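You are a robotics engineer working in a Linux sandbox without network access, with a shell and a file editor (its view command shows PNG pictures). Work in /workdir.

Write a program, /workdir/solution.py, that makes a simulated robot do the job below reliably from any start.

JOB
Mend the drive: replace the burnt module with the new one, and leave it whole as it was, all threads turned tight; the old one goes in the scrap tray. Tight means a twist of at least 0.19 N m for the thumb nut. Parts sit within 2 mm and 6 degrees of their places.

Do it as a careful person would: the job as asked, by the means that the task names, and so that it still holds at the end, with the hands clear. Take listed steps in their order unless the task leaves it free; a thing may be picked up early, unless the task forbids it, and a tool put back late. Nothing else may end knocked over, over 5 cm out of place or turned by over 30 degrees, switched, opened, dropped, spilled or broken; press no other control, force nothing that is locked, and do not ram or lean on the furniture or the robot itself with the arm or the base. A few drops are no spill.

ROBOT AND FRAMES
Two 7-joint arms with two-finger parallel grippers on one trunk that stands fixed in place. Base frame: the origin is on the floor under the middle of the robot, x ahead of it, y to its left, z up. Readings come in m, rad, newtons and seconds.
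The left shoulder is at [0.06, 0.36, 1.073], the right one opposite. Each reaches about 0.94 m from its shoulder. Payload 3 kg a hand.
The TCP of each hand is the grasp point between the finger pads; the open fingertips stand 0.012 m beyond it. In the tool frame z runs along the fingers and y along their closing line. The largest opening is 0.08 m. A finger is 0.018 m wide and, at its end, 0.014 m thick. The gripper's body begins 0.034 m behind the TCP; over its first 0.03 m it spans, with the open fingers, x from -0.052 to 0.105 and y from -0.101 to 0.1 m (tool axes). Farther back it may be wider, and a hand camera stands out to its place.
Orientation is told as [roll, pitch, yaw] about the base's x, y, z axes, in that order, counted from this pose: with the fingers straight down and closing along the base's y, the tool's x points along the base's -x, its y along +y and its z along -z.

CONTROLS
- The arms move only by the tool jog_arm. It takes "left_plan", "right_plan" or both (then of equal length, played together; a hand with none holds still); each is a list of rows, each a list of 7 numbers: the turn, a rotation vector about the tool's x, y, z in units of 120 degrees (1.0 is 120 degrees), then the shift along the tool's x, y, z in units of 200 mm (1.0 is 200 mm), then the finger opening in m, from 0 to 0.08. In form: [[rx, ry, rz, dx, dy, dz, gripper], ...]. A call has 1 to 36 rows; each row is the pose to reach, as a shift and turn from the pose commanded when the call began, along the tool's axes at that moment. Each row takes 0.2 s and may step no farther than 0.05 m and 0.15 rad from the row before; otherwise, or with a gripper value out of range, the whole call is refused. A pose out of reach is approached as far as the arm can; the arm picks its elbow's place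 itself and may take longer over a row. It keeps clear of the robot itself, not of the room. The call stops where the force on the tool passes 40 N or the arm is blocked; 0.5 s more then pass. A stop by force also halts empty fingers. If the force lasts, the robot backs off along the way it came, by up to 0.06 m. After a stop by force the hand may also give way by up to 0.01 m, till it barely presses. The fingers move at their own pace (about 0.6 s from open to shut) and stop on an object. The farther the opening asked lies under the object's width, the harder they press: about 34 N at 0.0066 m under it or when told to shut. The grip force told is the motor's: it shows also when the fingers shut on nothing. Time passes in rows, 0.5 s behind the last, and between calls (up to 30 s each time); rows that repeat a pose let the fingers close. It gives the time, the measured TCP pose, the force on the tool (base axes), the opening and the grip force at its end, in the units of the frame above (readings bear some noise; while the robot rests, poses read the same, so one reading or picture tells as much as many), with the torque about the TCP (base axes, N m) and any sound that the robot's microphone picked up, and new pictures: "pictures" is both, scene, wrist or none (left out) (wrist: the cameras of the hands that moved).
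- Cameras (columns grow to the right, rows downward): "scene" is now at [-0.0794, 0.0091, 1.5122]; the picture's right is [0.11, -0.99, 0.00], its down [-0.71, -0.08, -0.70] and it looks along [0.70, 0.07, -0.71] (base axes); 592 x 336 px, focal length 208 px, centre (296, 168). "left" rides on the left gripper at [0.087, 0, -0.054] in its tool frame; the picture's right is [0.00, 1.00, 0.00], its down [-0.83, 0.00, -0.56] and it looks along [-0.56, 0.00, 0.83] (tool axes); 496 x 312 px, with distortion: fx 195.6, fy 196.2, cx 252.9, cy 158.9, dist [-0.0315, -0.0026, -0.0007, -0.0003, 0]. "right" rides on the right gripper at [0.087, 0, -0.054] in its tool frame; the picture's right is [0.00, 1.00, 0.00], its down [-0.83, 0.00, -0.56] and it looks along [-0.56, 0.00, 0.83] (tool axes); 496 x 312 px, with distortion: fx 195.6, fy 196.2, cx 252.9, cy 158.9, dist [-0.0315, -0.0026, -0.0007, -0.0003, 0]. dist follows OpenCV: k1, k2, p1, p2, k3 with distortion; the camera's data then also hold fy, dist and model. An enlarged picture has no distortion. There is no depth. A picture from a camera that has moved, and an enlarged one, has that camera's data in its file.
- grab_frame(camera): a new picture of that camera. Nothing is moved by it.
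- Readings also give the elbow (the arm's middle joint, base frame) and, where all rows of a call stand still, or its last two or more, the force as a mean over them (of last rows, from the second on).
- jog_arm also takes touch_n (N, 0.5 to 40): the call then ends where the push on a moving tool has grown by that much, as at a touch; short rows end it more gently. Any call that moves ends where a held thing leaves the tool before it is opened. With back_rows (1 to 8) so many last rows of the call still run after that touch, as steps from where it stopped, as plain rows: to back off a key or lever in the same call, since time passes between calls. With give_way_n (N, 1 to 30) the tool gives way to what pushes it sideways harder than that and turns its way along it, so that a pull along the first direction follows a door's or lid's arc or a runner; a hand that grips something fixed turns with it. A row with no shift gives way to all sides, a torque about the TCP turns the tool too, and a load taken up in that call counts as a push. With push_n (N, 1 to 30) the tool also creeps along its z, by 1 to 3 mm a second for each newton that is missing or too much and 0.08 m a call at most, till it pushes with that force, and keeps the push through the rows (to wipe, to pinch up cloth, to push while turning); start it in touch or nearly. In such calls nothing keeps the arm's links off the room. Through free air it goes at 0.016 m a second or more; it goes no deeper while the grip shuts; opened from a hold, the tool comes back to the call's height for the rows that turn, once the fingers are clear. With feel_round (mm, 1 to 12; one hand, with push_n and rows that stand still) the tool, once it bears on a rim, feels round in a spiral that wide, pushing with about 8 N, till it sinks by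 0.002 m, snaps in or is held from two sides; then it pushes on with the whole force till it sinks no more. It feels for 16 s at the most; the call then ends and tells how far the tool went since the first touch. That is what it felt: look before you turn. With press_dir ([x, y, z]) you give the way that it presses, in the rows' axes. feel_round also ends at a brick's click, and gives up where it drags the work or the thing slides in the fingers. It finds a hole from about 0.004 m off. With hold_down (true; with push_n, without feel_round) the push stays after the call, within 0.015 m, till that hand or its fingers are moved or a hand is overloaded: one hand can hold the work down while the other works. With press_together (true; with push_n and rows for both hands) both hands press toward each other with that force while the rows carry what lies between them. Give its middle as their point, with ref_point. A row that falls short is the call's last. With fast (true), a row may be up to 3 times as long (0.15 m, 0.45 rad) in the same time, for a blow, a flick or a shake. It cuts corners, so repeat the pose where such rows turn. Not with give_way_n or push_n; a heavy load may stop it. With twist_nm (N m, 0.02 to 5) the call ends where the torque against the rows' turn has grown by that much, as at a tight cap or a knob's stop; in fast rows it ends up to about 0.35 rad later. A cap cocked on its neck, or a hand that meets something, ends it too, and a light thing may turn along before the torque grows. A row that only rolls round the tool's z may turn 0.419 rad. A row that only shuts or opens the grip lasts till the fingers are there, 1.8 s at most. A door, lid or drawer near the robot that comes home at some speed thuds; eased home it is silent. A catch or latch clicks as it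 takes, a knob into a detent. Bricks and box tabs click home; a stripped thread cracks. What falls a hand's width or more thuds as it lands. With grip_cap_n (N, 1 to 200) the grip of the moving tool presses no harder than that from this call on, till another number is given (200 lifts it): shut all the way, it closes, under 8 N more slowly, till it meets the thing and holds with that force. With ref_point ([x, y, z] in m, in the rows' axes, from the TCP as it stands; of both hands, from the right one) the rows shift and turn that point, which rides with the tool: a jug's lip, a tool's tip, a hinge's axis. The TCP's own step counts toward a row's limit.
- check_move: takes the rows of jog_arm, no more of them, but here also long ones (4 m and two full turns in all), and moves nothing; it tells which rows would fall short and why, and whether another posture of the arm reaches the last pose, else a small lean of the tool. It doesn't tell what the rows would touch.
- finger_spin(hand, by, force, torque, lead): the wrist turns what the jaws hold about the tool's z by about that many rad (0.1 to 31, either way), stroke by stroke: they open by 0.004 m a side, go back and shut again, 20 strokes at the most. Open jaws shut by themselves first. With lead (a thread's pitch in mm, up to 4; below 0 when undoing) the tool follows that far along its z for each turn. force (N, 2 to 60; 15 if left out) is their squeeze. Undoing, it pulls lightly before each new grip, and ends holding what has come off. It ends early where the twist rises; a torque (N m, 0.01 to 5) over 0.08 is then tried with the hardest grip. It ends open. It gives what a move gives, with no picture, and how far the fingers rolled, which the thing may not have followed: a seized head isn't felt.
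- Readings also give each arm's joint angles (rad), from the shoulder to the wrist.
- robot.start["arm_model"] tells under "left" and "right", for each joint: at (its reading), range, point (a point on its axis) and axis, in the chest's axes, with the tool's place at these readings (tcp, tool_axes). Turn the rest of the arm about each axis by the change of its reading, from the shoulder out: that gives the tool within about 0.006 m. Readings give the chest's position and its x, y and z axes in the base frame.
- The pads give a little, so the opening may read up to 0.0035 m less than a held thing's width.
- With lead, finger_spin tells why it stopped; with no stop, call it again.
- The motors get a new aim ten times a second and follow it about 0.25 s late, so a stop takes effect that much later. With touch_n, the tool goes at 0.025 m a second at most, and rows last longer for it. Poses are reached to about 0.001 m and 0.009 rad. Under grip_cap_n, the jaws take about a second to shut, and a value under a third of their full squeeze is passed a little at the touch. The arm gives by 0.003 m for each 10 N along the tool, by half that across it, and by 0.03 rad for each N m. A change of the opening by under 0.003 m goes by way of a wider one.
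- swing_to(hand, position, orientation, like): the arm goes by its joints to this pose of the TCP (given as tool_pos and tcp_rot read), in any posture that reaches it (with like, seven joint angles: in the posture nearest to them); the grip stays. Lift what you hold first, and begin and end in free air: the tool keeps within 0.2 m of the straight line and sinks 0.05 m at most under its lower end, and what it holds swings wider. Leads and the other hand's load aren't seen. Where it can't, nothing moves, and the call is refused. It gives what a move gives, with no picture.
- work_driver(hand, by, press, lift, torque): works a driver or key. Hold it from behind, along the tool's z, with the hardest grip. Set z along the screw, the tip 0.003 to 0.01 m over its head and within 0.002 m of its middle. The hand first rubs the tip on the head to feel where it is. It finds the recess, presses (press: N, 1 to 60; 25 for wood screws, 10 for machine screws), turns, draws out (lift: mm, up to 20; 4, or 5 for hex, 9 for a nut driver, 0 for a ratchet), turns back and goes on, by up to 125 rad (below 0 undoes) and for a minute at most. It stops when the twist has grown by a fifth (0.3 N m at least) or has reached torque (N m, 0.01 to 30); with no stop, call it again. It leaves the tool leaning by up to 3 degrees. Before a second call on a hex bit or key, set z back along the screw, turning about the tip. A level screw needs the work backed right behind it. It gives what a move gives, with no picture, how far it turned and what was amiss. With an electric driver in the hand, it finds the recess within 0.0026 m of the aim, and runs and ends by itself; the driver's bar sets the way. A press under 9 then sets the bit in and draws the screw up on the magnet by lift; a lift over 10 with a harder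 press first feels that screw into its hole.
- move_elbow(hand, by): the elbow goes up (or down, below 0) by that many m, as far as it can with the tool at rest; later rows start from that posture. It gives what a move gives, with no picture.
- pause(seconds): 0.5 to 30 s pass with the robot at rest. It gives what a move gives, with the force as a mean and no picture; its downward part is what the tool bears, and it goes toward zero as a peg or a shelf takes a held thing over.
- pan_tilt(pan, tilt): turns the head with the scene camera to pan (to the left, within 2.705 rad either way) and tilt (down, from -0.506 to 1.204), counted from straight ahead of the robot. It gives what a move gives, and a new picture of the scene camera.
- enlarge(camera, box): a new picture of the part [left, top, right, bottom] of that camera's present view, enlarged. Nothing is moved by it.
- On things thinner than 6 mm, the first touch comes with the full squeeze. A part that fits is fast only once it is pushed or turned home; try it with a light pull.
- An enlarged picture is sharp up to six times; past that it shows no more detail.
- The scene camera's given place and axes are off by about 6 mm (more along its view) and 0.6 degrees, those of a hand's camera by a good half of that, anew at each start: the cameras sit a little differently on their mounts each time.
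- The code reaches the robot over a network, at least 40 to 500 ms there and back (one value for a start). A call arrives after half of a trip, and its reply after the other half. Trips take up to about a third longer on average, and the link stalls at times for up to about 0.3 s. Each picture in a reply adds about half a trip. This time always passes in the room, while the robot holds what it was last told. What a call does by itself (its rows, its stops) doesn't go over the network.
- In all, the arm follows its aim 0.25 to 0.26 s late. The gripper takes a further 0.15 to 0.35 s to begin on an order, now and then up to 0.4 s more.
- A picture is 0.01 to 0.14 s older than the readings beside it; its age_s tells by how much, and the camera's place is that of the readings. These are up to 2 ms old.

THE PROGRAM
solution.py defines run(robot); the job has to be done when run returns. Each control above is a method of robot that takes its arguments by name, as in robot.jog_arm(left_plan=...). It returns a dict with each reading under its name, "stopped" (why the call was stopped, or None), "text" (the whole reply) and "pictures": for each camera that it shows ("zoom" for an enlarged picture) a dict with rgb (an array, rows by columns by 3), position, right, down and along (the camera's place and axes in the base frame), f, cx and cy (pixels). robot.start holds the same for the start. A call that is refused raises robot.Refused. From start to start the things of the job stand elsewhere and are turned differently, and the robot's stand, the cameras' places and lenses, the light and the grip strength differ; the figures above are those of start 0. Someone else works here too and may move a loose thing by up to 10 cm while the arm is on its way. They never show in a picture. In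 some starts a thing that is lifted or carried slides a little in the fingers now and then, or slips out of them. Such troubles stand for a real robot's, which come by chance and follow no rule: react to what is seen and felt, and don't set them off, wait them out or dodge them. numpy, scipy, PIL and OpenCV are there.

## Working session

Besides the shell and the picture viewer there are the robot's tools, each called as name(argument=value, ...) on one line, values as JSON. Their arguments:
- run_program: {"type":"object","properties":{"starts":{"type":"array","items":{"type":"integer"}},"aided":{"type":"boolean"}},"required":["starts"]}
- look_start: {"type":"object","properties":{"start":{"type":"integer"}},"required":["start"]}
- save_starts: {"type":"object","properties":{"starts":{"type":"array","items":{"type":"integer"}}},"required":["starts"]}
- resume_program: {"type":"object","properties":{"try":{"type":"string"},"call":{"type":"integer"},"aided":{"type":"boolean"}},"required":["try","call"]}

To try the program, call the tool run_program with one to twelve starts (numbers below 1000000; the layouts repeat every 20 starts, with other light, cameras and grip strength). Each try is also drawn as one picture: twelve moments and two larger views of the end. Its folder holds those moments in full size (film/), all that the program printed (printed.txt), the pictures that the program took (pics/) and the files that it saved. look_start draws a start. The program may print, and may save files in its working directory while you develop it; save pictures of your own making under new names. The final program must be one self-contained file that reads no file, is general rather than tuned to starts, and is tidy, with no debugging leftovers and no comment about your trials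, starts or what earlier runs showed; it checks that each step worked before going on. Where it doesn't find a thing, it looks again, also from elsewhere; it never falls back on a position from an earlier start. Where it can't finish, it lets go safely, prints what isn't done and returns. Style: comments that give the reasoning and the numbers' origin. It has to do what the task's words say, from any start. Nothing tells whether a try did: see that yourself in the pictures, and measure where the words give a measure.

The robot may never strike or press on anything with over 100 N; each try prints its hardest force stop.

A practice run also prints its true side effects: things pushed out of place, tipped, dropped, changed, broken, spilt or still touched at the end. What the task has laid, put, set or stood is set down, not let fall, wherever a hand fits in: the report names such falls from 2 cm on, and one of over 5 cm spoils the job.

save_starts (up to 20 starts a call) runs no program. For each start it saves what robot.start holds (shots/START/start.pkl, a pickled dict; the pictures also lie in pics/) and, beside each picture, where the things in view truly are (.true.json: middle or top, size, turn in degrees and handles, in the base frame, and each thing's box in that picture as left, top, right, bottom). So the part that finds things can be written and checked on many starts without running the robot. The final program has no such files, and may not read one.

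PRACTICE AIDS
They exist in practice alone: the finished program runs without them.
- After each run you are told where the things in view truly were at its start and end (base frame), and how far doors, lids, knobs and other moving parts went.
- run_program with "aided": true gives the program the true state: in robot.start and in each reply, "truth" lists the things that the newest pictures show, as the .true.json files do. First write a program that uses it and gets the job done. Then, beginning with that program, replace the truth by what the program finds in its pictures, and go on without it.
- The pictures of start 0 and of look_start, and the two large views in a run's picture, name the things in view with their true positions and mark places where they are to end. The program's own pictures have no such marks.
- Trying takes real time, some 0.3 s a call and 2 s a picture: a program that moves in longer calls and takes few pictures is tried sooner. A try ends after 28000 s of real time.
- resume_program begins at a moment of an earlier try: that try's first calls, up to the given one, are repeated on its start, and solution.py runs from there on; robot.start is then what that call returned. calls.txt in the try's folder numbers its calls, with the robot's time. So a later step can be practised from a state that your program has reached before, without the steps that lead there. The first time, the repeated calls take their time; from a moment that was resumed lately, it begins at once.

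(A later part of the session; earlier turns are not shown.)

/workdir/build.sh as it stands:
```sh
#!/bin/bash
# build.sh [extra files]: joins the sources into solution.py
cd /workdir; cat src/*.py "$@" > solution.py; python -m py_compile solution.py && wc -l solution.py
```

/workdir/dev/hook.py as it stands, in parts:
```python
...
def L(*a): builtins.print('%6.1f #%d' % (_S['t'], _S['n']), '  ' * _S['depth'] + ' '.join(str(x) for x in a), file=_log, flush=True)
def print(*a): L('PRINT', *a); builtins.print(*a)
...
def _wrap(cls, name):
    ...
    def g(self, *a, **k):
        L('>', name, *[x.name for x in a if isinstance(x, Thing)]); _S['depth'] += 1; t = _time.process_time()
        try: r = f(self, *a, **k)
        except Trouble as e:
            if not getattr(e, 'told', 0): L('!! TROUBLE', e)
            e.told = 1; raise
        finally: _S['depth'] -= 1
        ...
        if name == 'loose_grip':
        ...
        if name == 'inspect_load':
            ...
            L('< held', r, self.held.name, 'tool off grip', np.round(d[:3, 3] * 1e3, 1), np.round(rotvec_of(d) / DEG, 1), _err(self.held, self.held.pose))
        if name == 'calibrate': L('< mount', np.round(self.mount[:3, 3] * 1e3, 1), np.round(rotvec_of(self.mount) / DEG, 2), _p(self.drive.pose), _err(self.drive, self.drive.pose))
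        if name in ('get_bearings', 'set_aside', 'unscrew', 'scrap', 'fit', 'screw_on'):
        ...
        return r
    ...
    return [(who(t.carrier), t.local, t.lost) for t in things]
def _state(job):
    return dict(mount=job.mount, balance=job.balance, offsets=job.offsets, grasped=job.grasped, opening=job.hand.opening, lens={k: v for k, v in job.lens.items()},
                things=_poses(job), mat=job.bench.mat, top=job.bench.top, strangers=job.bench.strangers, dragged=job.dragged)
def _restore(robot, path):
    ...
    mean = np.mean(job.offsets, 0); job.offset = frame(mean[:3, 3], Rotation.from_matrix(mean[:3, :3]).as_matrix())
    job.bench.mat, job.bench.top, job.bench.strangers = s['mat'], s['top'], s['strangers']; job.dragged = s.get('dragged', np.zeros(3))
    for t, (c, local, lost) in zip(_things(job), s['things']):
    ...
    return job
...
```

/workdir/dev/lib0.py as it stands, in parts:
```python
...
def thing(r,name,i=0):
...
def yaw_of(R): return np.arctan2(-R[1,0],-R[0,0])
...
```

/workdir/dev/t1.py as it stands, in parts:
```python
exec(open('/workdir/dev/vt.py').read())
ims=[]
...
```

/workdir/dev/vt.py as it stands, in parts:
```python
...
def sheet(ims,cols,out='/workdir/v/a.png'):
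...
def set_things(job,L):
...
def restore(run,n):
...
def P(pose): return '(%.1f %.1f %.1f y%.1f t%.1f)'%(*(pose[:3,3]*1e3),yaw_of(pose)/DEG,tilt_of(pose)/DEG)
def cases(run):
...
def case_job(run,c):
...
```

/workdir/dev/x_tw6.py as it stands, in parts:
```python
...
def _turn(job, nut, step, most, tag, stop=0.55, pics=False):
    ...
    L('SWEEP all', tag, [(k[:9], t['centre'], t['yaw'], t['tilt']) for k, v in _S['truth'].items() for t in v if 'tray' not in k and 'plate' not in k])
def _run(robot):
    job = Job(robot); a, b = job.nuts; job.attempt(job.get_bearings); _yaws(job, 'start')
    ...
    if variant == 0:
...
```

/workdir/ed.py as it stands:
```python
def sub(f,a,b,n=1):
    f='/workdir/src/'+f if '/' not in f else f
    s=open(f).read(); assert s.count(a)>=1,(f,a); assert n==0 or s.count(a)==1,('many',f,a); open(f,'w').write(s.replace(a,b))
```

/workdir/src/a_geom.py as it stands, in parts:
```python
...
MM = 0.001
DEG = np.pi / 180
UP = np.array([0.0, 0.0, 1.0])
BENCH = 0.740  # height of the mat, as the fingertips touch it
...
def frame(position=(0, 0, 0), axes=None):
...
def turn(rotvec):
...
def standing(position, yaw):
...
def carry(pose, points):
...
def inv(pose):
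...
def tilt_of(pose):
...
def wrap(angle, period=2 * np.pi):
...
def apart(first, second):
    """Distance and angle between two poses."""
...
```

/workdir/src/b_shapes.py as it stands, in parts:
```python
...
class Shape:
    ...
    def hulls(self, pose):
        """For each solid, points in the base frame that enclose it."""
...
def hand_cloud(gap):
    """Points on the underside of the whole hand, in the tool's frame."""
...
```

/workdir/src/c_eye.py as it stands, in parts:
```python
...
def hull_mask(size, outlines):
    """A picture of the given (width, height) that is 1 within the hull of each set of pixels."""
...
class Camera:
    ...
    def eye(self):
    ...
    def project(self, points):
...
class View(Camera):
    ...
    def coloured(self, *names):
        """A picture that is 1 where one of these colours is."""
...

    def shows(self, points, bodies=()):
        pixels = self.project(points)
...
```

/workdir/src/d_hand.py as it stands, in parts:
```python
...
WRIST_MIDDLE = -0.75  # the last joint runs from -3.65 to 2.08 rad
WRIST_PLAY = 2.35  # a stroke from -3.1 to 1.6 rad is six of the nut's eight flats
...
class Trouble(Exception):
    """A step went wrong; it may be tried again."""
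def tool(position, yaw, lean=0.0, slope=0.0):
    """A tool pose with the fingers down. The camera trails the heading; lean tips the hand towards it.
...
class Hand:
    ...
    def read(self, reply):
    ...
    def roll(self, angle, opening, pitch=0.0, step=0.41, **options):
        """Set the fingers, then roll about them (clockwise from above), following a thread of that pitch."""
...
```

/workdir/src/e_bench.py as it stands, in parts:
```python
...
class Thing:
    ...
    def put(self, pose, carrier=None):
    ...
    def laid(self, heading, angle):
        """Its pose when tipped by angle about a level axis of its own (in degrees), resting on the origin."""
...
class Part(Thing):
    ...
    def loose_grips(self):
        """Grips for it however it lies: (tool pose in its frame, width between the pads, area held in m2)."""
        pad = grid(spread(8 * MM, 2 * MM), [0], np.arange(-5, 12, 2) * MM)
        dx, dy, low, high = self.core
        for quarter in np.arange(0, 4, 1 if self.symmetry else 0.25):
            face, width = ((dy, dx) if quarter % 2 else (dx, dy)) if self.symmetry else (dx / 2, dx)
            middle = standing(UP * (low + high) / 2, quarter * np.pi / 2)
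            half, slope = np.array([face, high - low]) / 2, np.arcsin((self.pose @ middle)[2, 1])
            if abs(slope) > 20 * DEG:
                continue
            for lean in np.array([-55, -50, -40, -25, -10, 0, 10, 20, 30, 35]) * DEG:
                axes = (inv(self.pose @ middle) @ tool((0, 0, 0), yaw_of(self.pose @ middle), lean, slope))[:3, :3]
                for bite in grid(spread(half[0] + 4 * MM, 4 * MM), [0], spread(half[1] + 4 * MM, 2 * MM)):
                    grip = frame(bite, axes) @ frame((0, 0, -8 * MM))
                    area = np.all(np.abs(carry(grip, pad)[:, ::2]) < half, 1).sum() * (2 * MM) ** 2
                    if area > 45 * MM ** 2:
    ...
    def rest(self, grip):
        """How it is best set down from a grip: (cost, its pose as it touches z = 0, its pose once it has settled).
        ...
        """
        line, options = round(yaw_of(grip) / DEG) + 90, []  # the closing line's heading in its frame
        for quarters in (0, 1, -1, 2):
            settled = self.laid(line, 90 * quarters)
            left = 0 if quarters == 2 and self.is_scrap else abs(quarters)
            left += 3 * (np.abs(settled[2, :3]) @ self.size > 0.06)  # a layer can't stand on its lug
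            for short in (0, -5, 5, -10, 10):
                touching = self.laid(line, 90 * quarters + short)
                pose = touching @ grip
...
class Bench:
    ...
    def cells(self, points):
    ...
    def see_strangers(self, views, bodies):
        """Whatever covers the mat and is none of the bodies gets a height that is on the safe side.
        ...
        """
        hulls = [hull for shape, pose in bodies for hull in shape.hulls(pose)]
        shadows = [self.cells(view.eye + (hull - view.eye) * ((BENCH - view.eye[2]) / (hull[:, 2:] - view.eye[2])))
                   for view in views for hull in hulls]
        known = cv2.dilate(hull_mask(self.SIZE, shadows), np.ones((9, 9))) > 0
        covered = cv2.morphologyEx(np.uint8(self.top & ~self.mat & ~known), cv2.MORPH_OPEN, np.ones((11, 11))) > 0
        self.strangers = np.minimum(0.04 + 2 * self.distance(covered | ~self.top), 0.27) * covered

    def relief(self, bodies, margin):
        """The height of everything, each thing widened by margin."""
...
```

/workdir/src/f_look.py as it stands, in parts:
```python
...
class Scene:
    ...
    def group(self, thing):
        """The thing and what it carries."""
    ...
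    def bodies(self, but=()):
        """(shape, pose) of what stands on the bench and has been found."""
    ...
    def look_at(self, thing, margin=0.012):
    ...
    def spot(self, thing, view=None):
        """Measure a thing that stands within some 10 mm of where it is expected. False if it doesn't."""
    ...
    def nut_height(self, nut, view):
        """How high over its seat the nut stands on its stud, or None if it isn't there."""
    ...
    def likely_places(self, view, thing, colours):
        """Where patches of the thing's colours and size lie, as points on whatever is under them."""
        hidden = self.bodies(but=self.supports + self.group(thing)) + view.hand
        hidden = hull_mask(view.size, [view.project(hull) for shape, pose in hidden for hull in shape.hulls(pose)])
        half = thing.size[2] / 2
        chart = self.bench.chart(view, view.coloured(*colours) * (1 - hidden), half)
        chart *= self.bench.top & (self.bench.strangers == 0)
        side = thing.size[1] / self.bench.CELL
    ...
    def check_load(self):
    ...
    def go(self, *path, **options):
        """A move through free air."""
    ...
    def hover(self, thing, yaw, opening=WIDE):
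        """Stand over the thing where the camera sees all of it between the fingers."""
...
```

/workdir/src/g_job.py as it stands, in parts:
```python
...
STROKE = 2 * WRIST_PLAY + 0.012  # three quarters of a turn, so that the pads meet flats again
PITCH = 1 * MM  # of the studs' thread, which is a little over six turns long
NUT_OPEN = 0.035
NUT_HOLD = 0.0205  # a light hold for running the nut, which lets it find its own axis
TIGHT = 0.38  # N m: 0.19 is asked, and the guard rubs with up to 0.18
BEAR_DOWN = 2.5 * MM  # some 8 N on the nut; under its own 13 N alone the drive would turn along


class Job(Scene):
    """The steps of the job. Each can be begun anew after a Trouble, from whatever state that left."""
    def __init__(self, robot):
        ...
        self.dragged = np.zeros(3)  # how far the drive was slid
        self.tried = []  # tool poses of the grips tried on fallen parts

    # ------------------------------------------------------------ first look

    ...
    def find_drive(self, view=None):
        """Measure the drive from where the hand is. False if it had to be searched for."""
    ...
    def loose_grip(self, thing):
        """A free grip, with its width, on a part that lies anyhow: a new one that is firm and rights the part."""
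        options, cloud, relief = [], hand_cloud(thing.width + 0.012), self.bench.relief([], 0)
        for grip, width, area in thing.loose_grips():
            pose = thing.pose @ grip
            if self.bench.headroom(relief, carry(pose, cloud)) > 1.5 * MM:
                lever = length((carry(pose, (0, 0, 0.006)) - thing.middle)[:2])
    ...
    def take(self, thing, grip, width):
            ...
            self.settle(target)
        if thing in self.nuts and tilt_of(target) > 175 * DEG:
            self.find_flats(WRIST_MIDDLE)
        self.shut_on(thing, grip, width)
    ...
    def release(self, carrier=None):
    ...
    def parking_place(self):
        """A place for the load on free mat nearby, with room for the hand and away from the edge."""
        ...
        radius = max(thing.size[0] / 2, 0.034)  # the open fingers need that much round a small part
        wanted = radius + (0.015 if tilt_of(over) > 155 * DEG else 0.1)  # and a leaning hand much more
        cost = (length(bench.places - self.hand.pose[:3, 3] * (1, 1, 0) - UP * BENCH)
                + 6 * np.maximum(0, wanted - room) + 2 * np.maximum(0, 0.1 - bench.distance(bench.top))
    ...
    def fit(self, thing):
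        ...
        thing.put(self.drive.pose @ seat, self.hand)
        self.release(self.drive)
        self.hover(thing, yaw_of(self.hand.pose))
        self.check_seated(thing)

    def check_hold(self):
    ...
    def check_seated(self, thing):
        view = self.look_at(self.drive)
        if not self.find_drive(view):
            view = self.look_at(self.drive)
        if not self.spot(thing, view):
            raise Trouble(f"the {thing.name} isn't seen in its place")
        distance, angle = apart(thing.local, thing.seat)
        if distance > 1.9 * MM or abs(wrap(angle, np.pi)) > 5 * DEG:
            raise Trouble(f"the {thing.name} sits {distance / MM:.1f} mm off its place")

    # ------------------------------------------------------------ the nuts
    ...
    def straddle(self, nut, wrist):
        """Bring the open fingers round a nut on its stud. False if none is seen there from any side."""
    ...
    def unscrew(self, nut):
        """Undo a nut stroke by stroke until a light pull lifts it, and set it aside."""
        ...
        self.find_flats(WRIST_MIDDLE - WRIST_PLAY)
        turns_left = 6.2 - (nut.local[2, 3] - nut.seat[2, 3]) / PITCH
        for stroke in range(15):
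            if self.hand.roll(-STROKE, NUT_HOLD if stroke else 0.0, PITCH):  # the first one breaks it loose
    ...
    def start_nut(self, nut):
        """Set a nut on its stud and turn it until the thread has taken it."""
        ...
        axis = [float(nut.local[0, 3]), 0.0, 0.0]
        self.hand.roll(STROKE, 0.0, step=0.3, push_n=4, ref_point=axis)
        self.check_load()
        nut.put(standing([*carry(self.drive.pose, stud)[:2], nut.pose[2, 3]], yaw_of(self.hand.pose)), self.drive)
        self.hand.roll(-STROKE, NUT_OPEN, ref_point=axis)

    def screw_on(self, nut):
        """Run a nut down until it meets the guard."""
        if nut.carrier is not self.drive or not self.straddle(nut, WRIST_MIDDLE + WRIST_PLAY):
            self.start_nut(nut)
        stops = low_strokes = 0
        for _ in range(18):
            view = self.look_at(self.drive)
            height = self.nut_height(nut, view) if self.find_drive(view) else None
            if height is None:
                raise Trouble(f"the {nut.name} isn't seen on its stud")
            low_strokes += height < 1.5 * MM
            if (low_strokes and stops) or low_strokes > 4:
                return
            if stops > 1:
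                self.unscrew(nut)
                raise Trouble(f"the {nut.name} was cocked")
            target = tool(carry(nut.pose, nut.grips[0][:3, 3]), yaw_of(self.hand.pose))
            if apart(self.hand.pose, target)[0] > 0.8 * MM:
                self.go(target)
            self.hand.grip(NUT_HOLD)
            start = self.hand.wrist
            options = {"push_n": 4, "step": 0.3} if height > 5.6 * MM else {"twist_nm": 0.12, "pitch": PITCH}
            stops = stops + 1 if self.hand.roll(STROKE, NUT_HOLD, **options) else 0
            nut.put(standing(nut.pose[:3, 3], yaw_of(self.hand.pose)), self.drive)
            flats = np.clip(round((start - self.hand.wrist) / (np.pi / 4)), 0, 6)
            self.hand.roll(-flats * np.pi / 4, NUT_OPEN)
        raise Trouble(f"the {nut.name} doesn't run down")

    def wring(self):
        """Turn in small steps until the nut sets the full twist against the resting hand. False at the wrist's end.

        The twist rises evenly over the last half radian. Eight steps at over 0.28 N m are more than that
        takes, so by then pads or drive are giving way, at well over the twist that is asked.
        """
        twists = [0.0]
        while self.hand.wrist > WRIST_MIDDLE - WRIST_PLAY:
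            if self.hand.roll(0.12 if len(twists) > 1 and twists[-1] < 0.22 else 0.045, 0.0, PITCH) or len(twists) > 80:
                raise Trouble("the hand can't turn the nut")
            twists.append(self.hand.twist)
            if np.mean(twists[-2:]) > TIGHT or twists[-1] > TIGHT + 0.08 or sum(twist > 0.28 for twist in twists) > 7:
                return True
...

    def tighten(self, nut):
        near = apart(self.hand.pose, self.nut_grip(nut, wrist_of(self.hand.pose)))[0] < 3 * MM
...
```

```bash
cd /workdir; mkdir -p old/c7; cp src/*.py old/c7/; cat > /tmp/e1.py <<'E'
import sys; sys.path.insert(0,'/workdir')
from ed import sub
sub('e_bench.py','''        hulls = [hull for shape, pose in bodies for hull in shape.hulls(pose)]
        shadows = [self.cells(view.eye + (hull - view.eye) * ((BENCH - view.eye[2]) / (hull[:, 2:] - view.eye[2])))
                   for view in views for hull in hulls]
        known = cv2.dilate(hull_mask(self.SIZE, shadows), np.ones((9, 9))) > 0
        covered = cv2.morphologyEx(np.uint8(self.top & ~self.mat & ~known), cv2.MORPH_OPEN, np.ones((11, 11))) > 0
''','''        behind, in_sight = np.zeros((2, *self.mat.shape), bool)  # behind a body in some view; plain in some view
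        for view in views:
            rays = [hull - view.eye for shape, pose in bodies for hull in shape.hulls(pose)]
            shadows = [self.cells(view.eye + ray * (BENCH - view.eye[2]) / ray[:, 2:]) for ray in rays]
            shadow = cv2.dilate(hull_mask(self.SIZE, shadows), np.ones((9, 9))) > 0
            behind |= shadow
            in_sight |= ~shadow & (self.chart(view, cv2.erode(view.unhidden(), np.ones((25, 25)))) > 0.5)
        covered = np.uint8(self.top & ~self.mat & (in_sight | ~behind))
        covered = cv2.morphologyEx(covered, cv2.MORPH_OPEN, np.ones((11, 11))) > 0
''')
sub('c_eye.py','''    def shows(self, points, bodies=()):''','''    def unhidden(self, bodies=()):
        """A picture that is 0 where the hand or one of the bodies is, else 1."""
        outlines = [self.project(hull) for shape, pose in [*bodies, *self.hand] for hull in shape.hulls(pose)]
        return np.float32(1 - hull_mask(self.size, outlines))

    def shows(self, points, bodies=()):''')
sub('f_look.py','''        hidden = self.bodies(but=self.supports + self.group(thing)) + view.hand
        hidden = hull_mask(view.size, [view.project(hull) for shape, pose in hidden for hull in shape.hulls(pose)])
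        half = thing.size[2] / 2
        chart = self.bench.chart(view, view.coloured(*colours) * (1 - hidden), half)
''','''        unhidden, half = view.unhidden(self.bodies(but=self.supports + self.group(thing))), thing.size[2] / 2
        chart = self.bench.chart(view, view.coloured(*colours) * unhidden, half)
''')
# ---- grips across top and foot
sub('e_bench.py','''        dx, dy, low, high = self.core
        for quarter in np.arange(0, 4, 1 if self.symmetry else 0.25):
            face, width = ((dy, dx) if quarter % 2 else (dx, dy)) if self.symmetry else (dx / 2, dx)
            middle = standing(UP * (low + high) / 2, quarter * np.pi / 2)
            half, slope = np.array([face, high - low]) / 2, np.arcsin((self.pose @ middle)[2, 1])
            if abs(slope) > 20 * DEG:
''','''        dx, dy, low, high = self.core
        holds = []  # a frame between two faces with y across them, the faces' size, and their distance
        for quarter in np.arange(0, 4, 1 if self.symmetry else 0.25):
            face, width = ((dy, dx) if quarter % 2 else (dx, dy)) if self.symmetry else (dx / 2, dx)
            holds.append((standing(UP * (low + high) / 2, quarter * np.pi / 2), (face, high - low), width))
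        for side in (-1, 1):  # by top and foot, for one that stands on its side next to something
            holds.append((frame(UP * self.size[2] / 2) @ turn((side * np.pi / 2, 0, 0)),
                          (dx, dy) if self.symmetry else (dx / 2, dx / 2), self.size[2]))
        for middle, face, width in holds:
            half, slope = np.array(face) / 2, np.arcsin((self.pose @ middle)[2, 1])
            if abs(slope) > 20 * DEG:
''')
sub('e_bench.py','''        line, options = round(yaw_of(grip) / DEG) + 90, []  # the closing line's heading in its frame
        for quarters in (0, 1, -1, 2):
            settled = self.laid(line, 90 * quarters)
''','''        if abs(grip[2, 1]) > 0.7:  # held by top and foot, it can only go onto a side again
            ways = [(line, 1) for line in range(0, 360, 90 if self.symmetry else 15)]
        else:  # tipped about the closing line
            ways = [(round(yaw_of(grip) / DEG) + 90, quarters) for quarters in (0, 1, -1, 2)]
        options = []
        for line, quarters in ways:
            settled = self.laid(line, 90 * quarters)
''')
sub('e_bench.py','''            for short in (0, -5, 5, -10, 10):
''','''            for short in (0, -5, 5, -10, 10):
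''')
sub('g_job.py','''        options, cloud, relief = [], hand_cloud(thing.width + 0.012), self.bench.relief([], 0)
        for grip, width, area in thing.loose_grips():
            pose = thing.pose @ grip
''','''        options, relief = [], self.bench.relief([], 0)
        for grip, width, area in thing.loose_grips():
            pose, cloud = thing.pose @ grip, hand_cloud(width + 0.012)
''')
sub('g_job.py','''        if thing in self.nuts and tilt_of(target) > 175 * DEG:
''','''        if thing in self.nuts and tilt_of(target) > 175 * DEG and abs(thing.pose[2, 2]) > 0.98:
''')
sub('g_job.py','''        wanted = radius + (0.015 if tilt_of(over) > 155 * DEG else 0.1)  # and a leaning hand much more
''','''        is_plain = tilt_of(over) > 155 * DEG and thing.rest(inv(thing.local))[0] < 1
        wanted = radius + (0.015 if is_plain else 0.1)  # and a hand that leans, now or to right it, much more
''')
sub('g_job.py','''        view = self.look_at(self.drive)
        if not self.find_drive(view):
            view = self.look_at(self.drive)
        if not self.spot(thing, view):
            raise Trouble(f"the {thing.name} isn't seen in its place")
        distance, angle = apart(thing.local, thing.seat)
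        if distance > 1.9 * MM or abs(wrap(angle, np.pi)) > 5 * DEG:
            raise Trouble(f"the {thing.name} sits {distance / MM:.1f} mm off its place")
''','''        """See that a part sits within the 2 mm and 6 degrees that are asked. If not, a look from aside decides."""
        believed = thing.local
        for swing in (0, np.copysign(0.7, WRIST_MIDDLE - self.hand.wrist)):
            self.hover(thing, yaw_of(self.hand.pose) + swing)
            view = self.look_at(self.drive)
            if not self.find_drive(view):
                view = self.look_at(self.drive)
            thing.local = believed
            if self.spot(thing, view):
                distance, angle = apart(thing.local, thing.seat)
                if distance < 1.9 * MM and abs(wrap(angle, np.pi)) < 5 * DEG:
                    return
        raise Trouble(f"the {thing.name} isn't seen in its place")
''')
sub('g_job.py','''        self.release(self.drive)
        self.hover(thing, yaw_of(self.hand.pose))
        self.check_seated(thing)
''','''        self.release(self.drive)
        self.check_seated(thing)
''')
# ---- nuts
sub('g_job.py','''PITCH = 1 * MM  # of the studs' thread, which is a little over six turns long
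NUT_OPEN = 0.035
NUT_HOLD = 0.0205  # a light hold for running the nut, which lets it find its own axis
TIGHT = 0.38  # N m: 0.19 is asked, and the guard rubs with up to 0.18
BEAR_DOWN = 2.5 * MM  # some 8 N on the nut; under its own 13 N alone the drive would turn along
''','''PITCH = 1 * MM  # of the studs' thread
THREAD = 6.0  # turns from where a nut takes to where it meets the guard, 6 mm lower
NUT_OPEN = 0.035
NUT_HOLD = 0.0205  # a light hold for running the nut, which lets it find its own axis
TIGHT = 0.42  # N m: 0.19 is asked; rubbing and the readings' noise may make up another 0.2
BEAR_DOWN = 4.5 * MM  # some 10 N on the nut; under its own 13 N alone the drive would turn along
''')
sub('g_job.py','''        self.tried = []  # tool poses of the grips tried on fallen parts
''','''        self.tried = []  # tool poses of the grips tried on fallen parts
        self.turns = dict.fromkeys(self.nuts, 0.0)  # how far each nut has been screwed on again
''')
sub('g_job.py','''        turns_left = 6.2 - (nut.local[2, 3] - nut.seat[2, 3]) / PITCH
''','''        turns_left = THREAD + 0.2 - (nut.local[2, 3] - nut.seat[2, 3]) / PITCH
''')
sub('g_job.py','''        self.hand.roll(STROKE, 0.0, step=0.3, push_n=4, ref_point=axis)
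        self.check_load()
        nut.put(standing([*carry(self.drive.pose, stud)[:2], nut.pose[2, 3]], yaw_of(self.hand.pose)), self.drive)
        self.hand.roll(-STROKE, NUT_OPEN, ref_point=axis)
''','''        self.turns[nut] = 0.0
        self.screw(nut, STROKE, 0.0, step=0.3, push_n=4, ref_point=axis)
        self.check_load()
        nut.put(standing([*carry(self.drive.pose, stud)[:2], nut.pose[2, 3]], yaw_of(self.hand.pose)), self.drive)
        self.hand.roll(-STROKE, NUT_OPEN, ref_point=axis)

    def screw(self, nut, angle, opening, **options):
        """Roll the hand with the nut and count how far that went. Returns why it was stopped, if so."""
        heading, wrist = yaw_of(self.hand.pose), self.hand.wrist
        stopped = self.hand.roll(angle, opening, **options)
        roughly = wrist - self.hand.wrist  # the other joints take a small part of the turn
        self.turns[nut] += (roughly + wrap(heading - yaw_of(self.hand.pose) - roughly)) / (2 * np.pi)
        return stopped
''')
s=open('/workdir/src/g_job.py').read()
a=s.index('    def screw_on(self, nut):'); b=s.index('    def tighten(self, nut):')
s=s[:a]+'''    def screw_on(self, nut):
        """Run a nut down to just over the guard.

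        The stack stands on the narrow module, so a nut that goes farther alone tips it and jams. There is
        no twist to tell of that, so the turns are counted. The pictures are too coarse for it (they read
        0.35 mm low, give or take as much), but they show if the thread didn't take at once.
        """
        if nut.carrier is not self.drive or not self.straddle(nut, WRIST_MIDDLE + WRIST_PLAY):
            self.start_nut(nut)
        misses, stops = [], 0
        for _ in range(16):
            view = self.look_at(self.drive)
            height = self.nut_height(nut, view) if self.find_drive(view) else None
            if height is None:
                raise Trouble(f"the {nut.name} isn't seen on its stud")
            misses.append(THREAD - (height + 0.35 * MM) / PITCH - self.turns[nut])
            if len(misses) > 2 and abs(np.median(misses[-3:])) > 0.55:
                self.turns[nut] += np.median(misses[-3:])
                misses = []
            left = (THREAD - 0.04 - self.turns[nut]) * 2 * np.pi
            if (left < 0.15 and height < MM) or (stops and height < 1.5 * MM):
                return
            if stops > 1:
                self.unscrew(nut)
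                raise Trouble(f"the {nut.name} was cocked")
            if left < 0.15:
                continue
            target = tool(carry(nut.pose, nut.grips[0][:3, 3]), yaw_of(self.hand.pose))
            if apart(self.hand.pose, target)[0] > 0.8 * MM:
                self.go(target)
            self.hand.grip(NUT_HOLD)
            start = self.hand.wrist
            options = {"push_n": 4, "step": 0.3} if height > 5.6 * MM else {"twist_nm": 0.12, "pitch": PITCH}
            stops = stops + 1 if self.screw(nut, min(left, STROKE), NUT_HOLD, **options) else 0
            nut.put(standing(nut.pose[:3, 3], yaw_of(self.hand.pose)), self.drive)
            flats = np.clip(round((start - self.hand.wrist) / (np.pi / 4)), 0, 6)
            self.hand.roll(-flats * np.pi / 4, NUT_OPEN)
        raise Trouble(f"the {nut.name} doesn't run down")

    def wring(self):
        """Turn in small steps until the nut sets the full twist against the resting hand. False at the wrist's end.

        The twist rises by about 0.6 N m a radian. If it stays over 0.33 N m for eight steps, or the
        nut's corners begin to spread the pads, no more is to be had, and that is well over what is asked.
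        """
        twists, gap = [0.0], self.hand.gap
        while self.hand.wrist > WRIST_MIDDLE - WRIST_PLAY:
            if self.hand.roll(0.12 if len(twists) > 1 and twists[-1] < 0.22 else 0.05, 0.0, PITCH) or len(twists) > 80:
                raise Trouble("the hand can't turn the nut")
            twists.append(self.hand.twist)
            high = sum(twist > 0.33 for twist in twists)
            if np.mean(twists[-2:]) > TIGHT or high > 7 or (high and self.hand.gap > gap + 0.5 * MM):
                return True
        return False

'''+s[b:]
open('/workdir/src/g_job.py','w').write(s)
E
python /tmp/e1.py; sed -i 's/^def _state(job):/def _state(job):/; s/dragged=job.dragged)/dragged=job.dragged, turns=list(job.turns.values()))/' dev/hook.py
python - <<'E'
s=open('/workdir/dev/hook.py').read()
s=s.replace("job.dragged = s.get('dragged', np.zeros(3))","job.dragged = s.get('dragged', np.zeros(3)); job.turns = dict(zip(job.nuts, s.get('turns', (0, 0))))")
s=s.replace("        if name == 'calibrate':","        if name in ('screw_on', 'start_nut'): L('< turns', round(self.turns[a[0]], 3))\n        if name == 'calibrate':")
open('/workdir/dev/hook.py','w').write(s)
E
./build.sh dev/hook.py
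```

```text
1921 solution.py
```

```bash
cd /workdir; python - <<'E'
from ed import sub
sub('g_job.py','''            flats = np.clip(round((start - self.hand.wrist) / (np.pi / 4)), 0, 6)
''','''            flats = np.clip(int((start - self.hand.wrist) / (np.pi / 4) + 0.2), 0, 6)
''')
E
cat > dev/t25.py <<'E'
exec(open('/workdir/dev/vt.py').read())
import os
ims=[]
for run in sys.argv[1:]:
    n=min(int(f.split('_')[-1][:-4]) for f in glob.glob(f'runs/{run}/state_[0-9]*.pkl'))
    job=restore(run,n); views={}
    for c in cases(run):
        if c['views'][0][0]>n: break
        if c['views'][0][0] not in views:
            v=case_job(run,c)[1][0]; v.mount=job.mount; views[c['views'][0][0]]=v
    views=list(views.values()); old=job.bench.strangers.copy(); t=time.process_time()
    job.bench.see_strangers(views,job.bodies()); print(run,len(views),time.process_time()-t)
    b=job.bench
    im=np.dstack([(old>0)*120+b.top*20,b.mat*120+b.top*40,(b.strangers>0)*200]).astype(np.uint8)
    ims.append(im[130:640,80:500])
    if run=='033_start9':
        c=[c for c in cases(run) if c['name'].startswith('m045')][0]; set_things(job,c['things']); job.hand.pose=c['hand']; nut=job.nuts[0]; nut.put(c['fit'][2])
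        t=time.process_time(); g,w=job.loose_grip(nut); p=nut.pose@g; print(P(p),w,np.arcsin(-p[2,0])/DEG,nut.rest(g)[0],P(nut.rest(g)[1]@g),P(nut.rest(g)[2]),time.process_time()-t)
        nut.put(nut.pose,None); job.hand.pose=p; job.hand.gap=0.014; nut.put(nut.pose,job.hand); print('park',P(job.parking_place()))
sheet(ims,3)
E
python dev/t25.py 033_start9 035_start1 035_start2 035_start7 027_start0 027_start19
```

```text
033_start9 5 0.12325328600000007
(640.5 -90.6 759.5 y-29.0 t158.7) 0.015 19.82630853805089 1.0 (-6.7 0.0 20.5 y-0.0 t159.9) (0.0 7.5 13.0 y-0.0 t90.0) 0.4042533410000001
park (720.0 300.0 740.0 y16.0 t0.0)
035_start1 5 0.11451093899999987
035_start2 5 0.1120963370000001
035_start7 5 0.11320365700000012Traceback (most recent call last):
  File "/workdir/dev/t25.py", line 10, in <module>
    v=case_job(run,c)[1][0]; v.mount=job.mount; views[c['views'][0][0]]=v
      ~~~~~~~~^^^^^^^
  File "<string>", line 44, in case_job
  File "<string>", line 26, in pic
IndexError: list index out of range
```

View /workdir/v/a.png

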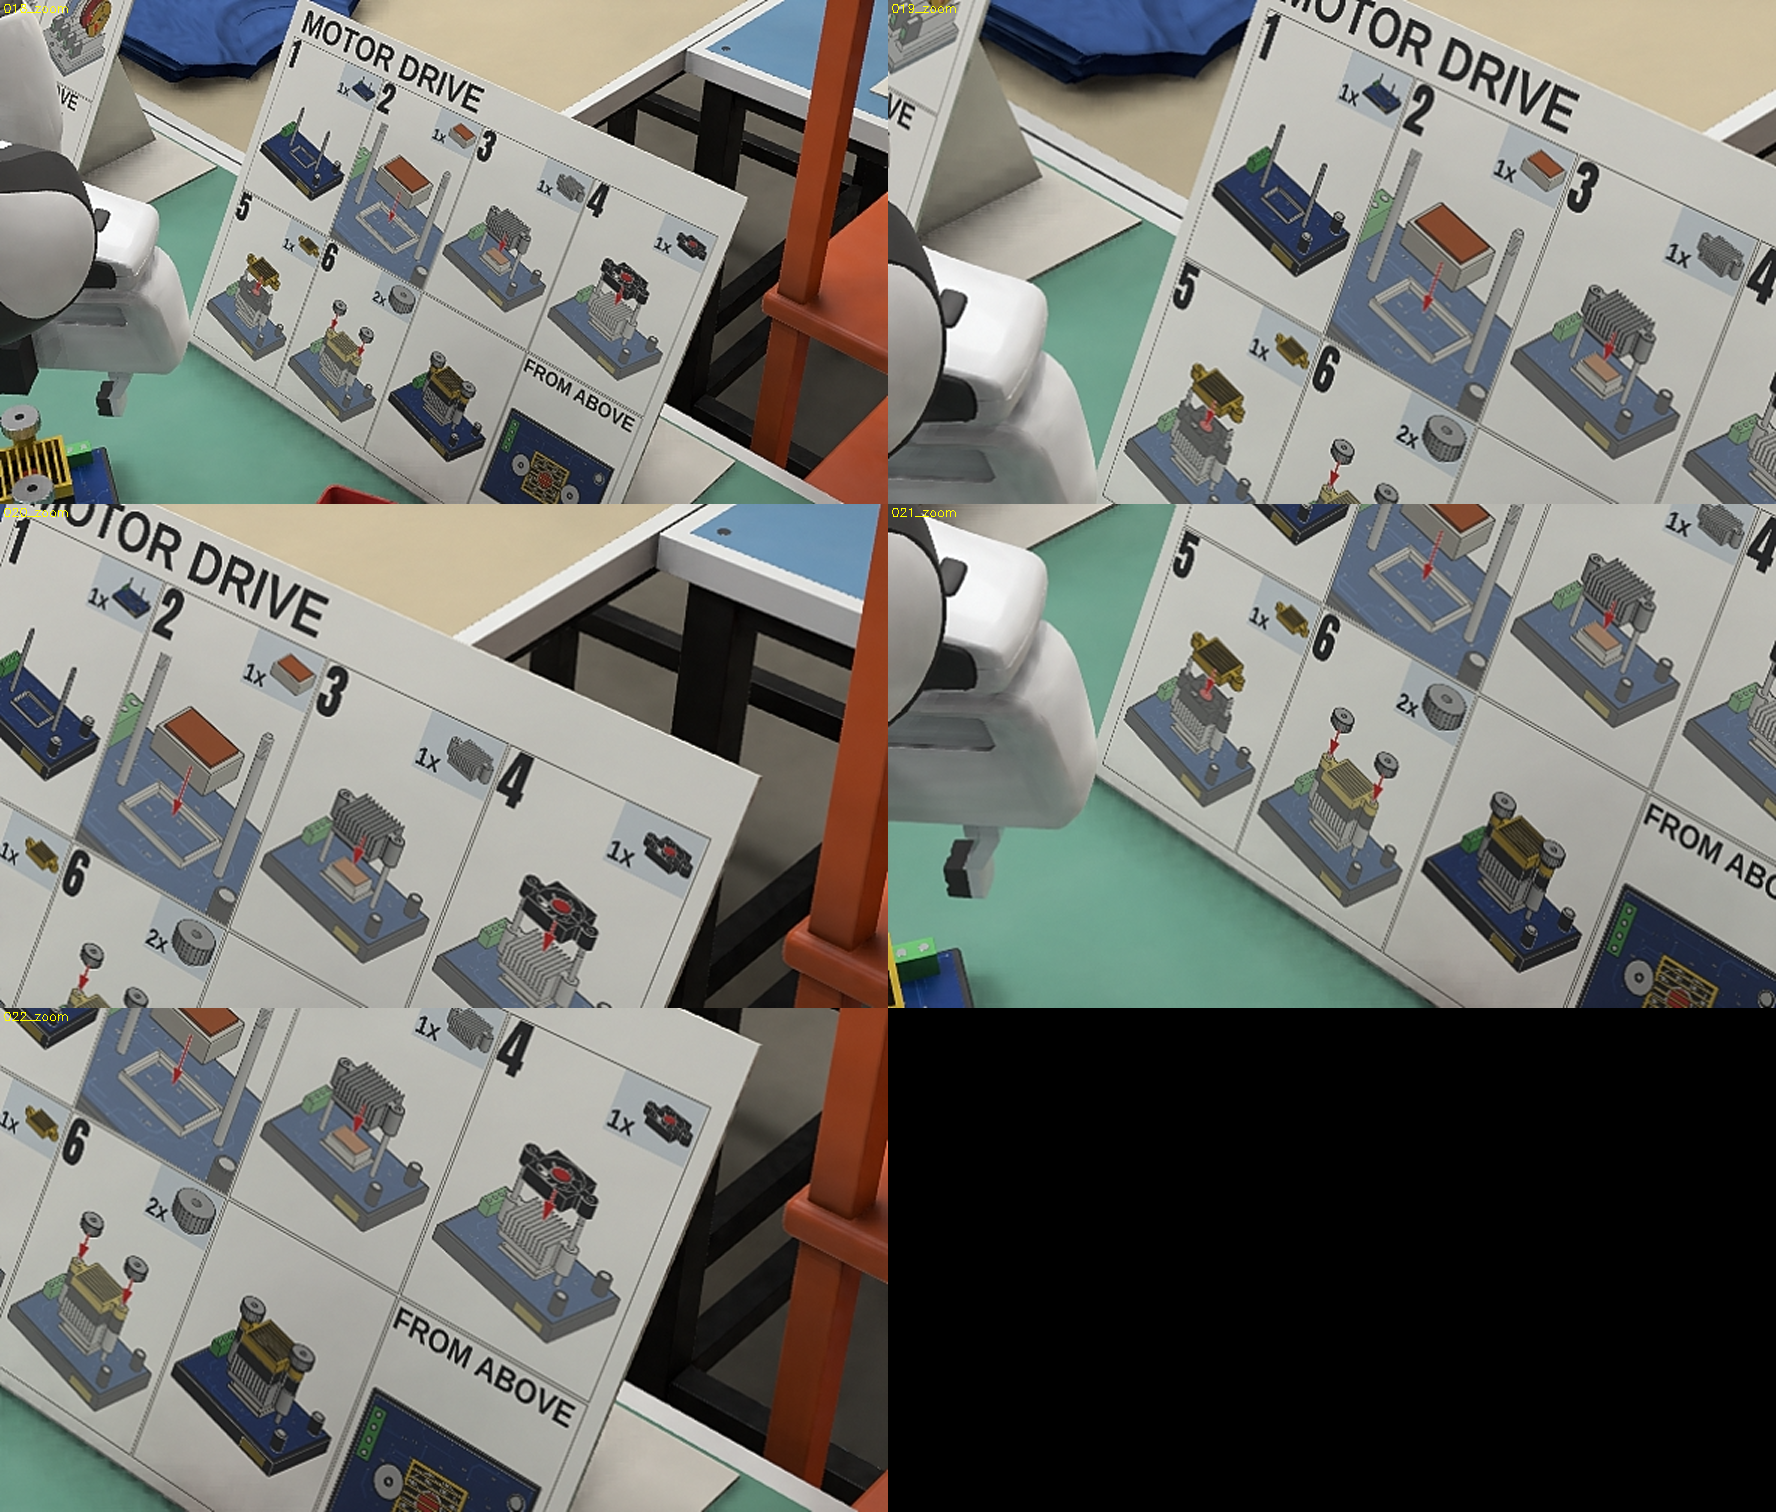

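```bash
cd /workdir; ls runs/027_start0/pics | wc -l; ls runs/035_start1/pics | wc -l; python dev/t25.py 033_start9 035_start1 035_start2 035_start7 035_start4 032_start9
```

```text
0
104
033_start9 5 0.139299379
(640.5 -90.6 759.5 y-29.0 t158.7) 0.015 19.82630853805089 1.0 (-6.7 0.0 20.5 y-0.0 t159.9) (0.0 7.5 13.0 y-0.0 t90.0) 0.4044547009999999
park (720.0 300.0 740.0 y16.0 t0.0)
035_start1 5 0.12698333800000006
035_start2 5 0.10893560299999994
035_start7 5 0.12268275300000031
035_start4 5 0.1186352119999996
032_start9 5 0.11519205799999988ls: cannot access 'runs/027_start0/pics': No such file or directory
```

View /workdir/v/a.png

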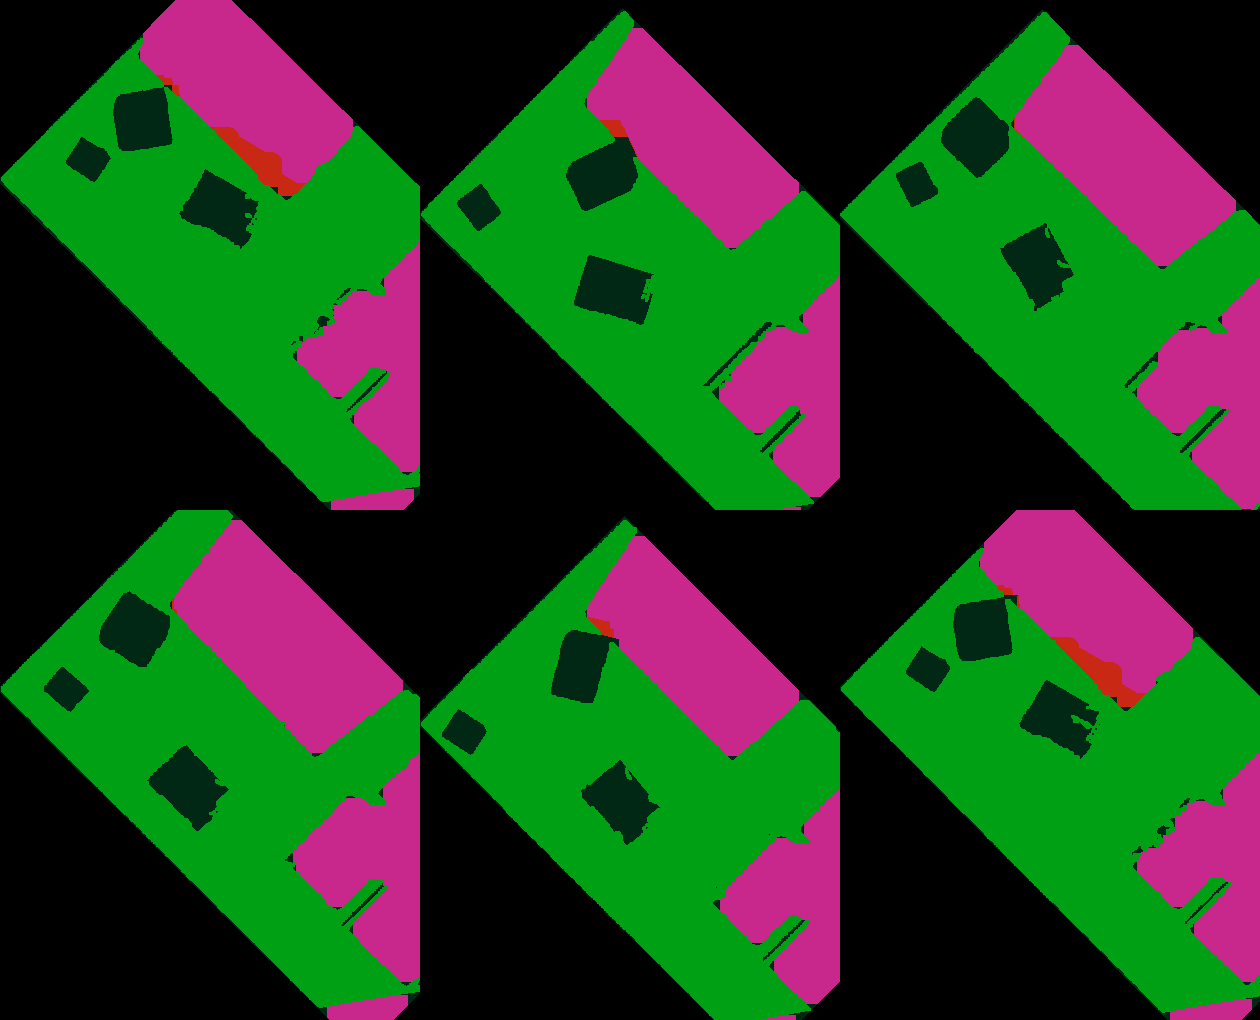

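```bash
cd /workdir; python - <<'E'
s=open('dev/x_tw6.py').read()
head=s[:s.index('def _run(robot):')]
open('dev/x_end.py','w').write(head+'''
_whole = _run; _jinit = Job.__init__
def _ji(self, robot): _jinit(self, robot); _S['job'] = self
Job.__init__ = _ji
def _run(robot):
    _whole(robot); job = _S['job']; nut = job.nuts[int(job.drive.pose[0, 3] * 1e3) % 2]
    _turn(job, nut, -0.04, 0.5, 'undo')
''')
E
./build.sh dev/hook.py dev/x_end.py
```

```text
1987 solution.py
```

run_program(starts=[9,0,11,15], aided=true)

```text
start 9: the program ran to its end; ended at 946 s after 509 calls; force stops 0; side effects: none; picture: runs/036_start9/film.png
truly, at the start (base frame, m): motor drive middle [0.703, 0.079, 0.787], turned -150.0 degrees; new module middle [0.437, -0.018, 0.755], turned -57.0 degrees; drive heat sink middle [0.703, 0.079, 0.786], turned -150.0 degrees; drive fan middle [0.703, 0.079, 0.805], turned -150.0 degrees; finger guard middle [0.703, 0.079, 0.818], turned -150.0 degrees; thumb nut middle [0.734, 0.097, 0.83], turned -150.0 degrees; thumb nut middle [0.672, 0.06, 0.83], turned -150.0 degrees; scrap tray top [0.546, -0.086, 0.744], turned 171.0 degrees; motor drive leaflet middle [0.747, -0.146, 0.873], turned -135.0 degrees; scrap tray middle [0.546, -0.086, 0.752], turned 171.0 degrees; placer nozzle middle [0.868, 0.371, 0.769], turned -135.0 degrees; mini reel middle [0.919, 0.285, 0.793], turned -135.0 degrees; spares plate middle [0.437, -0.018, 0.744], turned -147.0 degrees; mini reel middle [0.943, 0.309, 0.793], turned -135.0 degrees; placer nozzle middle [0.904, 0.408, 0.769], turned -135.0 degrees; reel stand middle [0.933, 0.343, 0.751], turned -135.0 degrees
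truly, at the end (base frame, m): motor drive middle [0.696, 0.084, 0.787], turned -151.0 degrees; new module middle [0.696, 0.084, 0.767], turned -151.0 degrees; drive heat sink middle [0.696, 0.084, 0.786], turned -151.0 degrees; drive fan middle [0.696, 0.084, 0.805], turned -151.0 degrees; finger guard middle [0.696, 0.084, 0.818], turned -151.0 degrees; thumb nut middle [0.728, 0.101, 0.83], turned 80.0 degrees; thumb nut middle [0.665, 0.067, 0.83], turned 180.0 degrees; burnt module middle [0.543, -0.086, 0.751], turned 172.0 degrees; scrap tray top [0.546, -0.086, 0.744], turned 171.0 degrees; motor drive leaflet middle [0.747, -0.146, 0.873], turned -135.0 degrees; mini reel middle [0.919, 0.285, 0.793], turned -135.0 degrees; scrap tray middle [0.546, -0.086, 0.752], turned 171.0 degrees; placer nozzle middle [0.868, 0.371, 0.769], turned -135.0 degrees; spares plate middle [0.437, -0.018, 0.744], turned -147.0 degrees; reel stand middle [0.933, 0.343, 0.751], turned -135.0 degrees
Trying again, as the heat sink slipped out of the fingers.
Trying again, as the new module slipped out of the fingers.
The drive is mended, both nuts are tight and the burnt module lies in the scrap tray.

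start 0: the program ran to its end; ended at 820 s after 474 calls; force stops 0; side effects: none; picture: runs/036_start0/film.png
truly, at the start (base frame, m): motor drive middle [0.812, 0.095, 0.787], turned -140.0 degrees; new module middle [0.564, -0.011, 0.755], turned -38.0 degrees; drive heat sink middle [0.812, 0.094, 0.786], turned -140.0 degrees; drive fan middle [0.812, 0.094, 0.805], turned -140.0 degrees; finger guard middle [0.812, 0.095, 0.818], turned -140.0 degrees; thumb nut middle [0.84, 0.118, 0.83], turned -140.0 degrees; thumb nut middle [0.785, 0.071, 0.83], turned -140.0 degrees; scrap tray top [0.672, -0.05, 0.744], turned -135.0 degrees; spares plate middle [0.564, -0.011, 0.744], turned -128.0 degrees; scrap tray middle [0.672, -0.05, 0.752], turned -135.0 degrees
truly, at the end (base frame, m): motor drive middle [0.784, 0.101, 0.787], turned -138.0 degrees; new module middle [0.784, 0.101, 0.767], turned -138.0 degrees; drive heat sink middle [0.784, 0.101, 0.786], turned -138.0 degrees; drive fan middle [0.784, 0.1, 0.805], turned -138.0 degrees; finger guard middle [0.784, 0.1, 0.818], turned -138.0 degrees; thumb nut middle [0.811, 0.125, 0.83], turned 115.0 degrees; thumb nut middle [0.757, 0.077, 0.83], turned 52.0 degrees; burnt module middle [0.672, -0.05, 0.751], turned -135.0 degrees; scrap tray top [0.672, -0.05, 0.744], turned -135.0 degrees; motor drive leaflet middle [0.923, -0.061, 0.873], turned -136.0 degrees; scrap tray middle [0.672, -0.05, 0.752], turned -135.0 degrees; spares plate middle [0.564, -0.011, 0.744], turned -128.0 degrees; mini reel middle [1.06, 0.355, 0.793], turned -135.0 degrees; mini reel middle [1.084, 0.379, 0.793], turned -135.0 degrees; placer nozzle middle [1.009, 0.442, 0.769], turned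 -135.0 degrees; reel stand middle [1.074, 0.413, 0.751], turned -135.0 degrees
The drive is mended, both nuts are tight and the burnt module lies in the scrap tray.

start 11: the program ran to its end; ended at 912 s after 501 calls; force stops 0; side effects: none; picture: runs/036_start11/film.png
truly, at the start (base frame, m): motor drive middle [0.597, 0.07, 0.787], turned -163.0 degrees; new module middle [0.355, -0.074, 0.755], turned -54.0 degrees; drive heat sink middle [0.597, 0.07, 0.786], turned -163.0 degrees; drive fan middle [0.597, 0.07, 0.805], turned -163.0 degrees; finger guard middle [0.597, 0.07, 0.818], turned -163.0 degrees; thumb nut middle [0.632, 0.081, 0.83], turned -163.0 degrees; thumb nut middle [0.563, 0.059, 0.83], turned -163.0 degrees; scrap tray top [0.561, -0.139, 0.744], turned -13.0 degrees; scrap tray middle [0.561, -0.139, 0.752], turned -13.0 degrees; spares plate middle [0.355, -0.074, 0.744], turned -144.0 degrees; motor drive leaflet middle [0.832, -0.15, 0.873], turned -133.0 degrees
truly, at the end (base frame, m): motor drive middle [0.595, 0.073, 0.787], turned -160.0 degrees; new module middle [0.595, 0.073, 0.767], turned -159.0 degrees; drive heat sink middle [0.595, 0.073, 0.786], turned -160.0 degrees; drive fan middle [0.595, 0.073, 0.805], turned -160.0 degrees; finger guard middle [0.595, 0.073, 0.818], turned -160.0 degrees; thumb nut middle [0.629, 0.086, 0.83], turned -30.0 degrees; thumb nut middle [0.562, 0.061, 0.83], turned -175.0 degrees; burnt module middle [0.558, -0.139, 0.751], turned 169.0 degrees; scrap tray top [0.561, -0.139, 0.744], turned -13.0 degrees; scrap tray middle [0.561, -0.139, 0.752], turned -13.0 degrees; motor drive leaflet middle [0.832, -0.15, 0.873], turned -133.0 degrees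; mini reel middle [0.919, 0.214, 0.793], turned -135.0 degrees; placer nozzle middle [0.868, 0.3, 0.769], turned -135.0 degrees; spares plate middle [0.355, -0.074, 0.744], turned -144.0 degrees; mini reel middle [0.943, 0.238, 0.793], turned -135.0 degrees; reel stand middle [0.933, 0.272, 0.751], turned -135.0 degrees
Trying again, as the fan slipped out of the fingers.
Trying again, as the arm was stopped: the pose is out of reach.
Trying again, as the arm was stopped: the pose is out of reach.
Trying again, as the arm was stopped: the pose is out of reach.
Trying again, as the arm was stopped: the pose is out of reach.
Trying again, as the arm was stopped: the pose is out of reach.
Trying again, as the arm was stopped: the pose is out of reach.
Trying again, as the arm was stopped: the pose is out of reach.
Stopped, as the arm was stopped: the pose is out of reach. Not done: tighten the first nut; slide the drive back; check the drive

start 15: the program ran to its end; ended at 993 s after 483 calls; force stops 0; side effects: none; picture: runs/036_start15/film.png
truly, at the start (base frame, m): motor drive middle [0.582, 0.004, 0.787], turned -146.0 degrees; new module middle [0.471, -0.131, 0.755], turned -39.0 degrees; drive heat sink middle [0.582, 0.004, 0.786], turned -146.0 degrees; drive fan middle [0.582, 0.004, 0.805], turned -146.0 degrees; finger guard middle [0.582, 0.004, 0.818], turned -146.0 degrees; thumb nut middle [0.612, 0.025, 0.83], turned -146.0 degrees; thumb nut middle [0.552, -0.016, 0.83], turned -146.0 degrees; scrap tray top [0.55, -0.208, 0.744], turned -111.0 degrees; scrap tray middle [0.55, -0.208, 0.752], turned -111.0 degrees; spares plate middle [0.471, -0.131, 0.744], turned -129.0 degrees
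truly, at the end (base frame, m): motor drive middle [0.577, 0.008, 0.787], turned -147.0 degrees; new module middle [0.578, 0.007, 0.767], turned -147.0 degrees; drive heat sink middle [0.578, 0.008, 0.786], turned -147.0 degrees; drive fan middle [0.577, 0.007, 0.805], turned -147.0 degrees; finger guard middle [0.578, 0.008, 0.818], turned -147.0 degrees; thumb nut middle [0.608, 0.027, 0.83], turned 151.0 degrees; thumb nut middle [0.547, -0.012, 0.83], turned -131.0 degrees; burnt module middle [0.55, -0.207, 0.751], turned -125.0 degrees; scrap tray top [0.55, -0.208, 0.744], turned -111.0 degrees; spares plate middle [0.471, -0.131, 0.744], turned -129.0 degrees; scrap tray middle [0.55, -0.208, 0.752], turned -111.0 degrees; motor drive leaflet middle [0.891, -0.14, 0.873], turned -132.0 degrees; mini reel middle [0.954, 0.179, 0.793], turned -135.0 degrees; placer nozzle middle [0.903, 0.265, 0.769], turned -135.0 degrees; mini reel middle [0.978, 0.203, 0.793], turned -135.0 degrees; reel stand middle [0.968, 0.237, 0.751], turned -135.0 degrees
Trying again, as the arm was stopped: the pose is out of reach.
Trying again, as the arm was stopped: the pose is out of reach.
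Trying again, as the arm was stopped: the pose is out of reach.
Trying again, as the arm was stopped: the pose is out of reach.
Trying again, as the arm was stopped: the pose is out of reach.
Trying again, as the arm was stopped: the pose is out of reach.
Trying again, as the arm was stopped: the pose is out of reach.
Stopped, as the arm was stopped: the pose is out of reach. Not done: tighten the first nut; slide the drive back; check the drive
```

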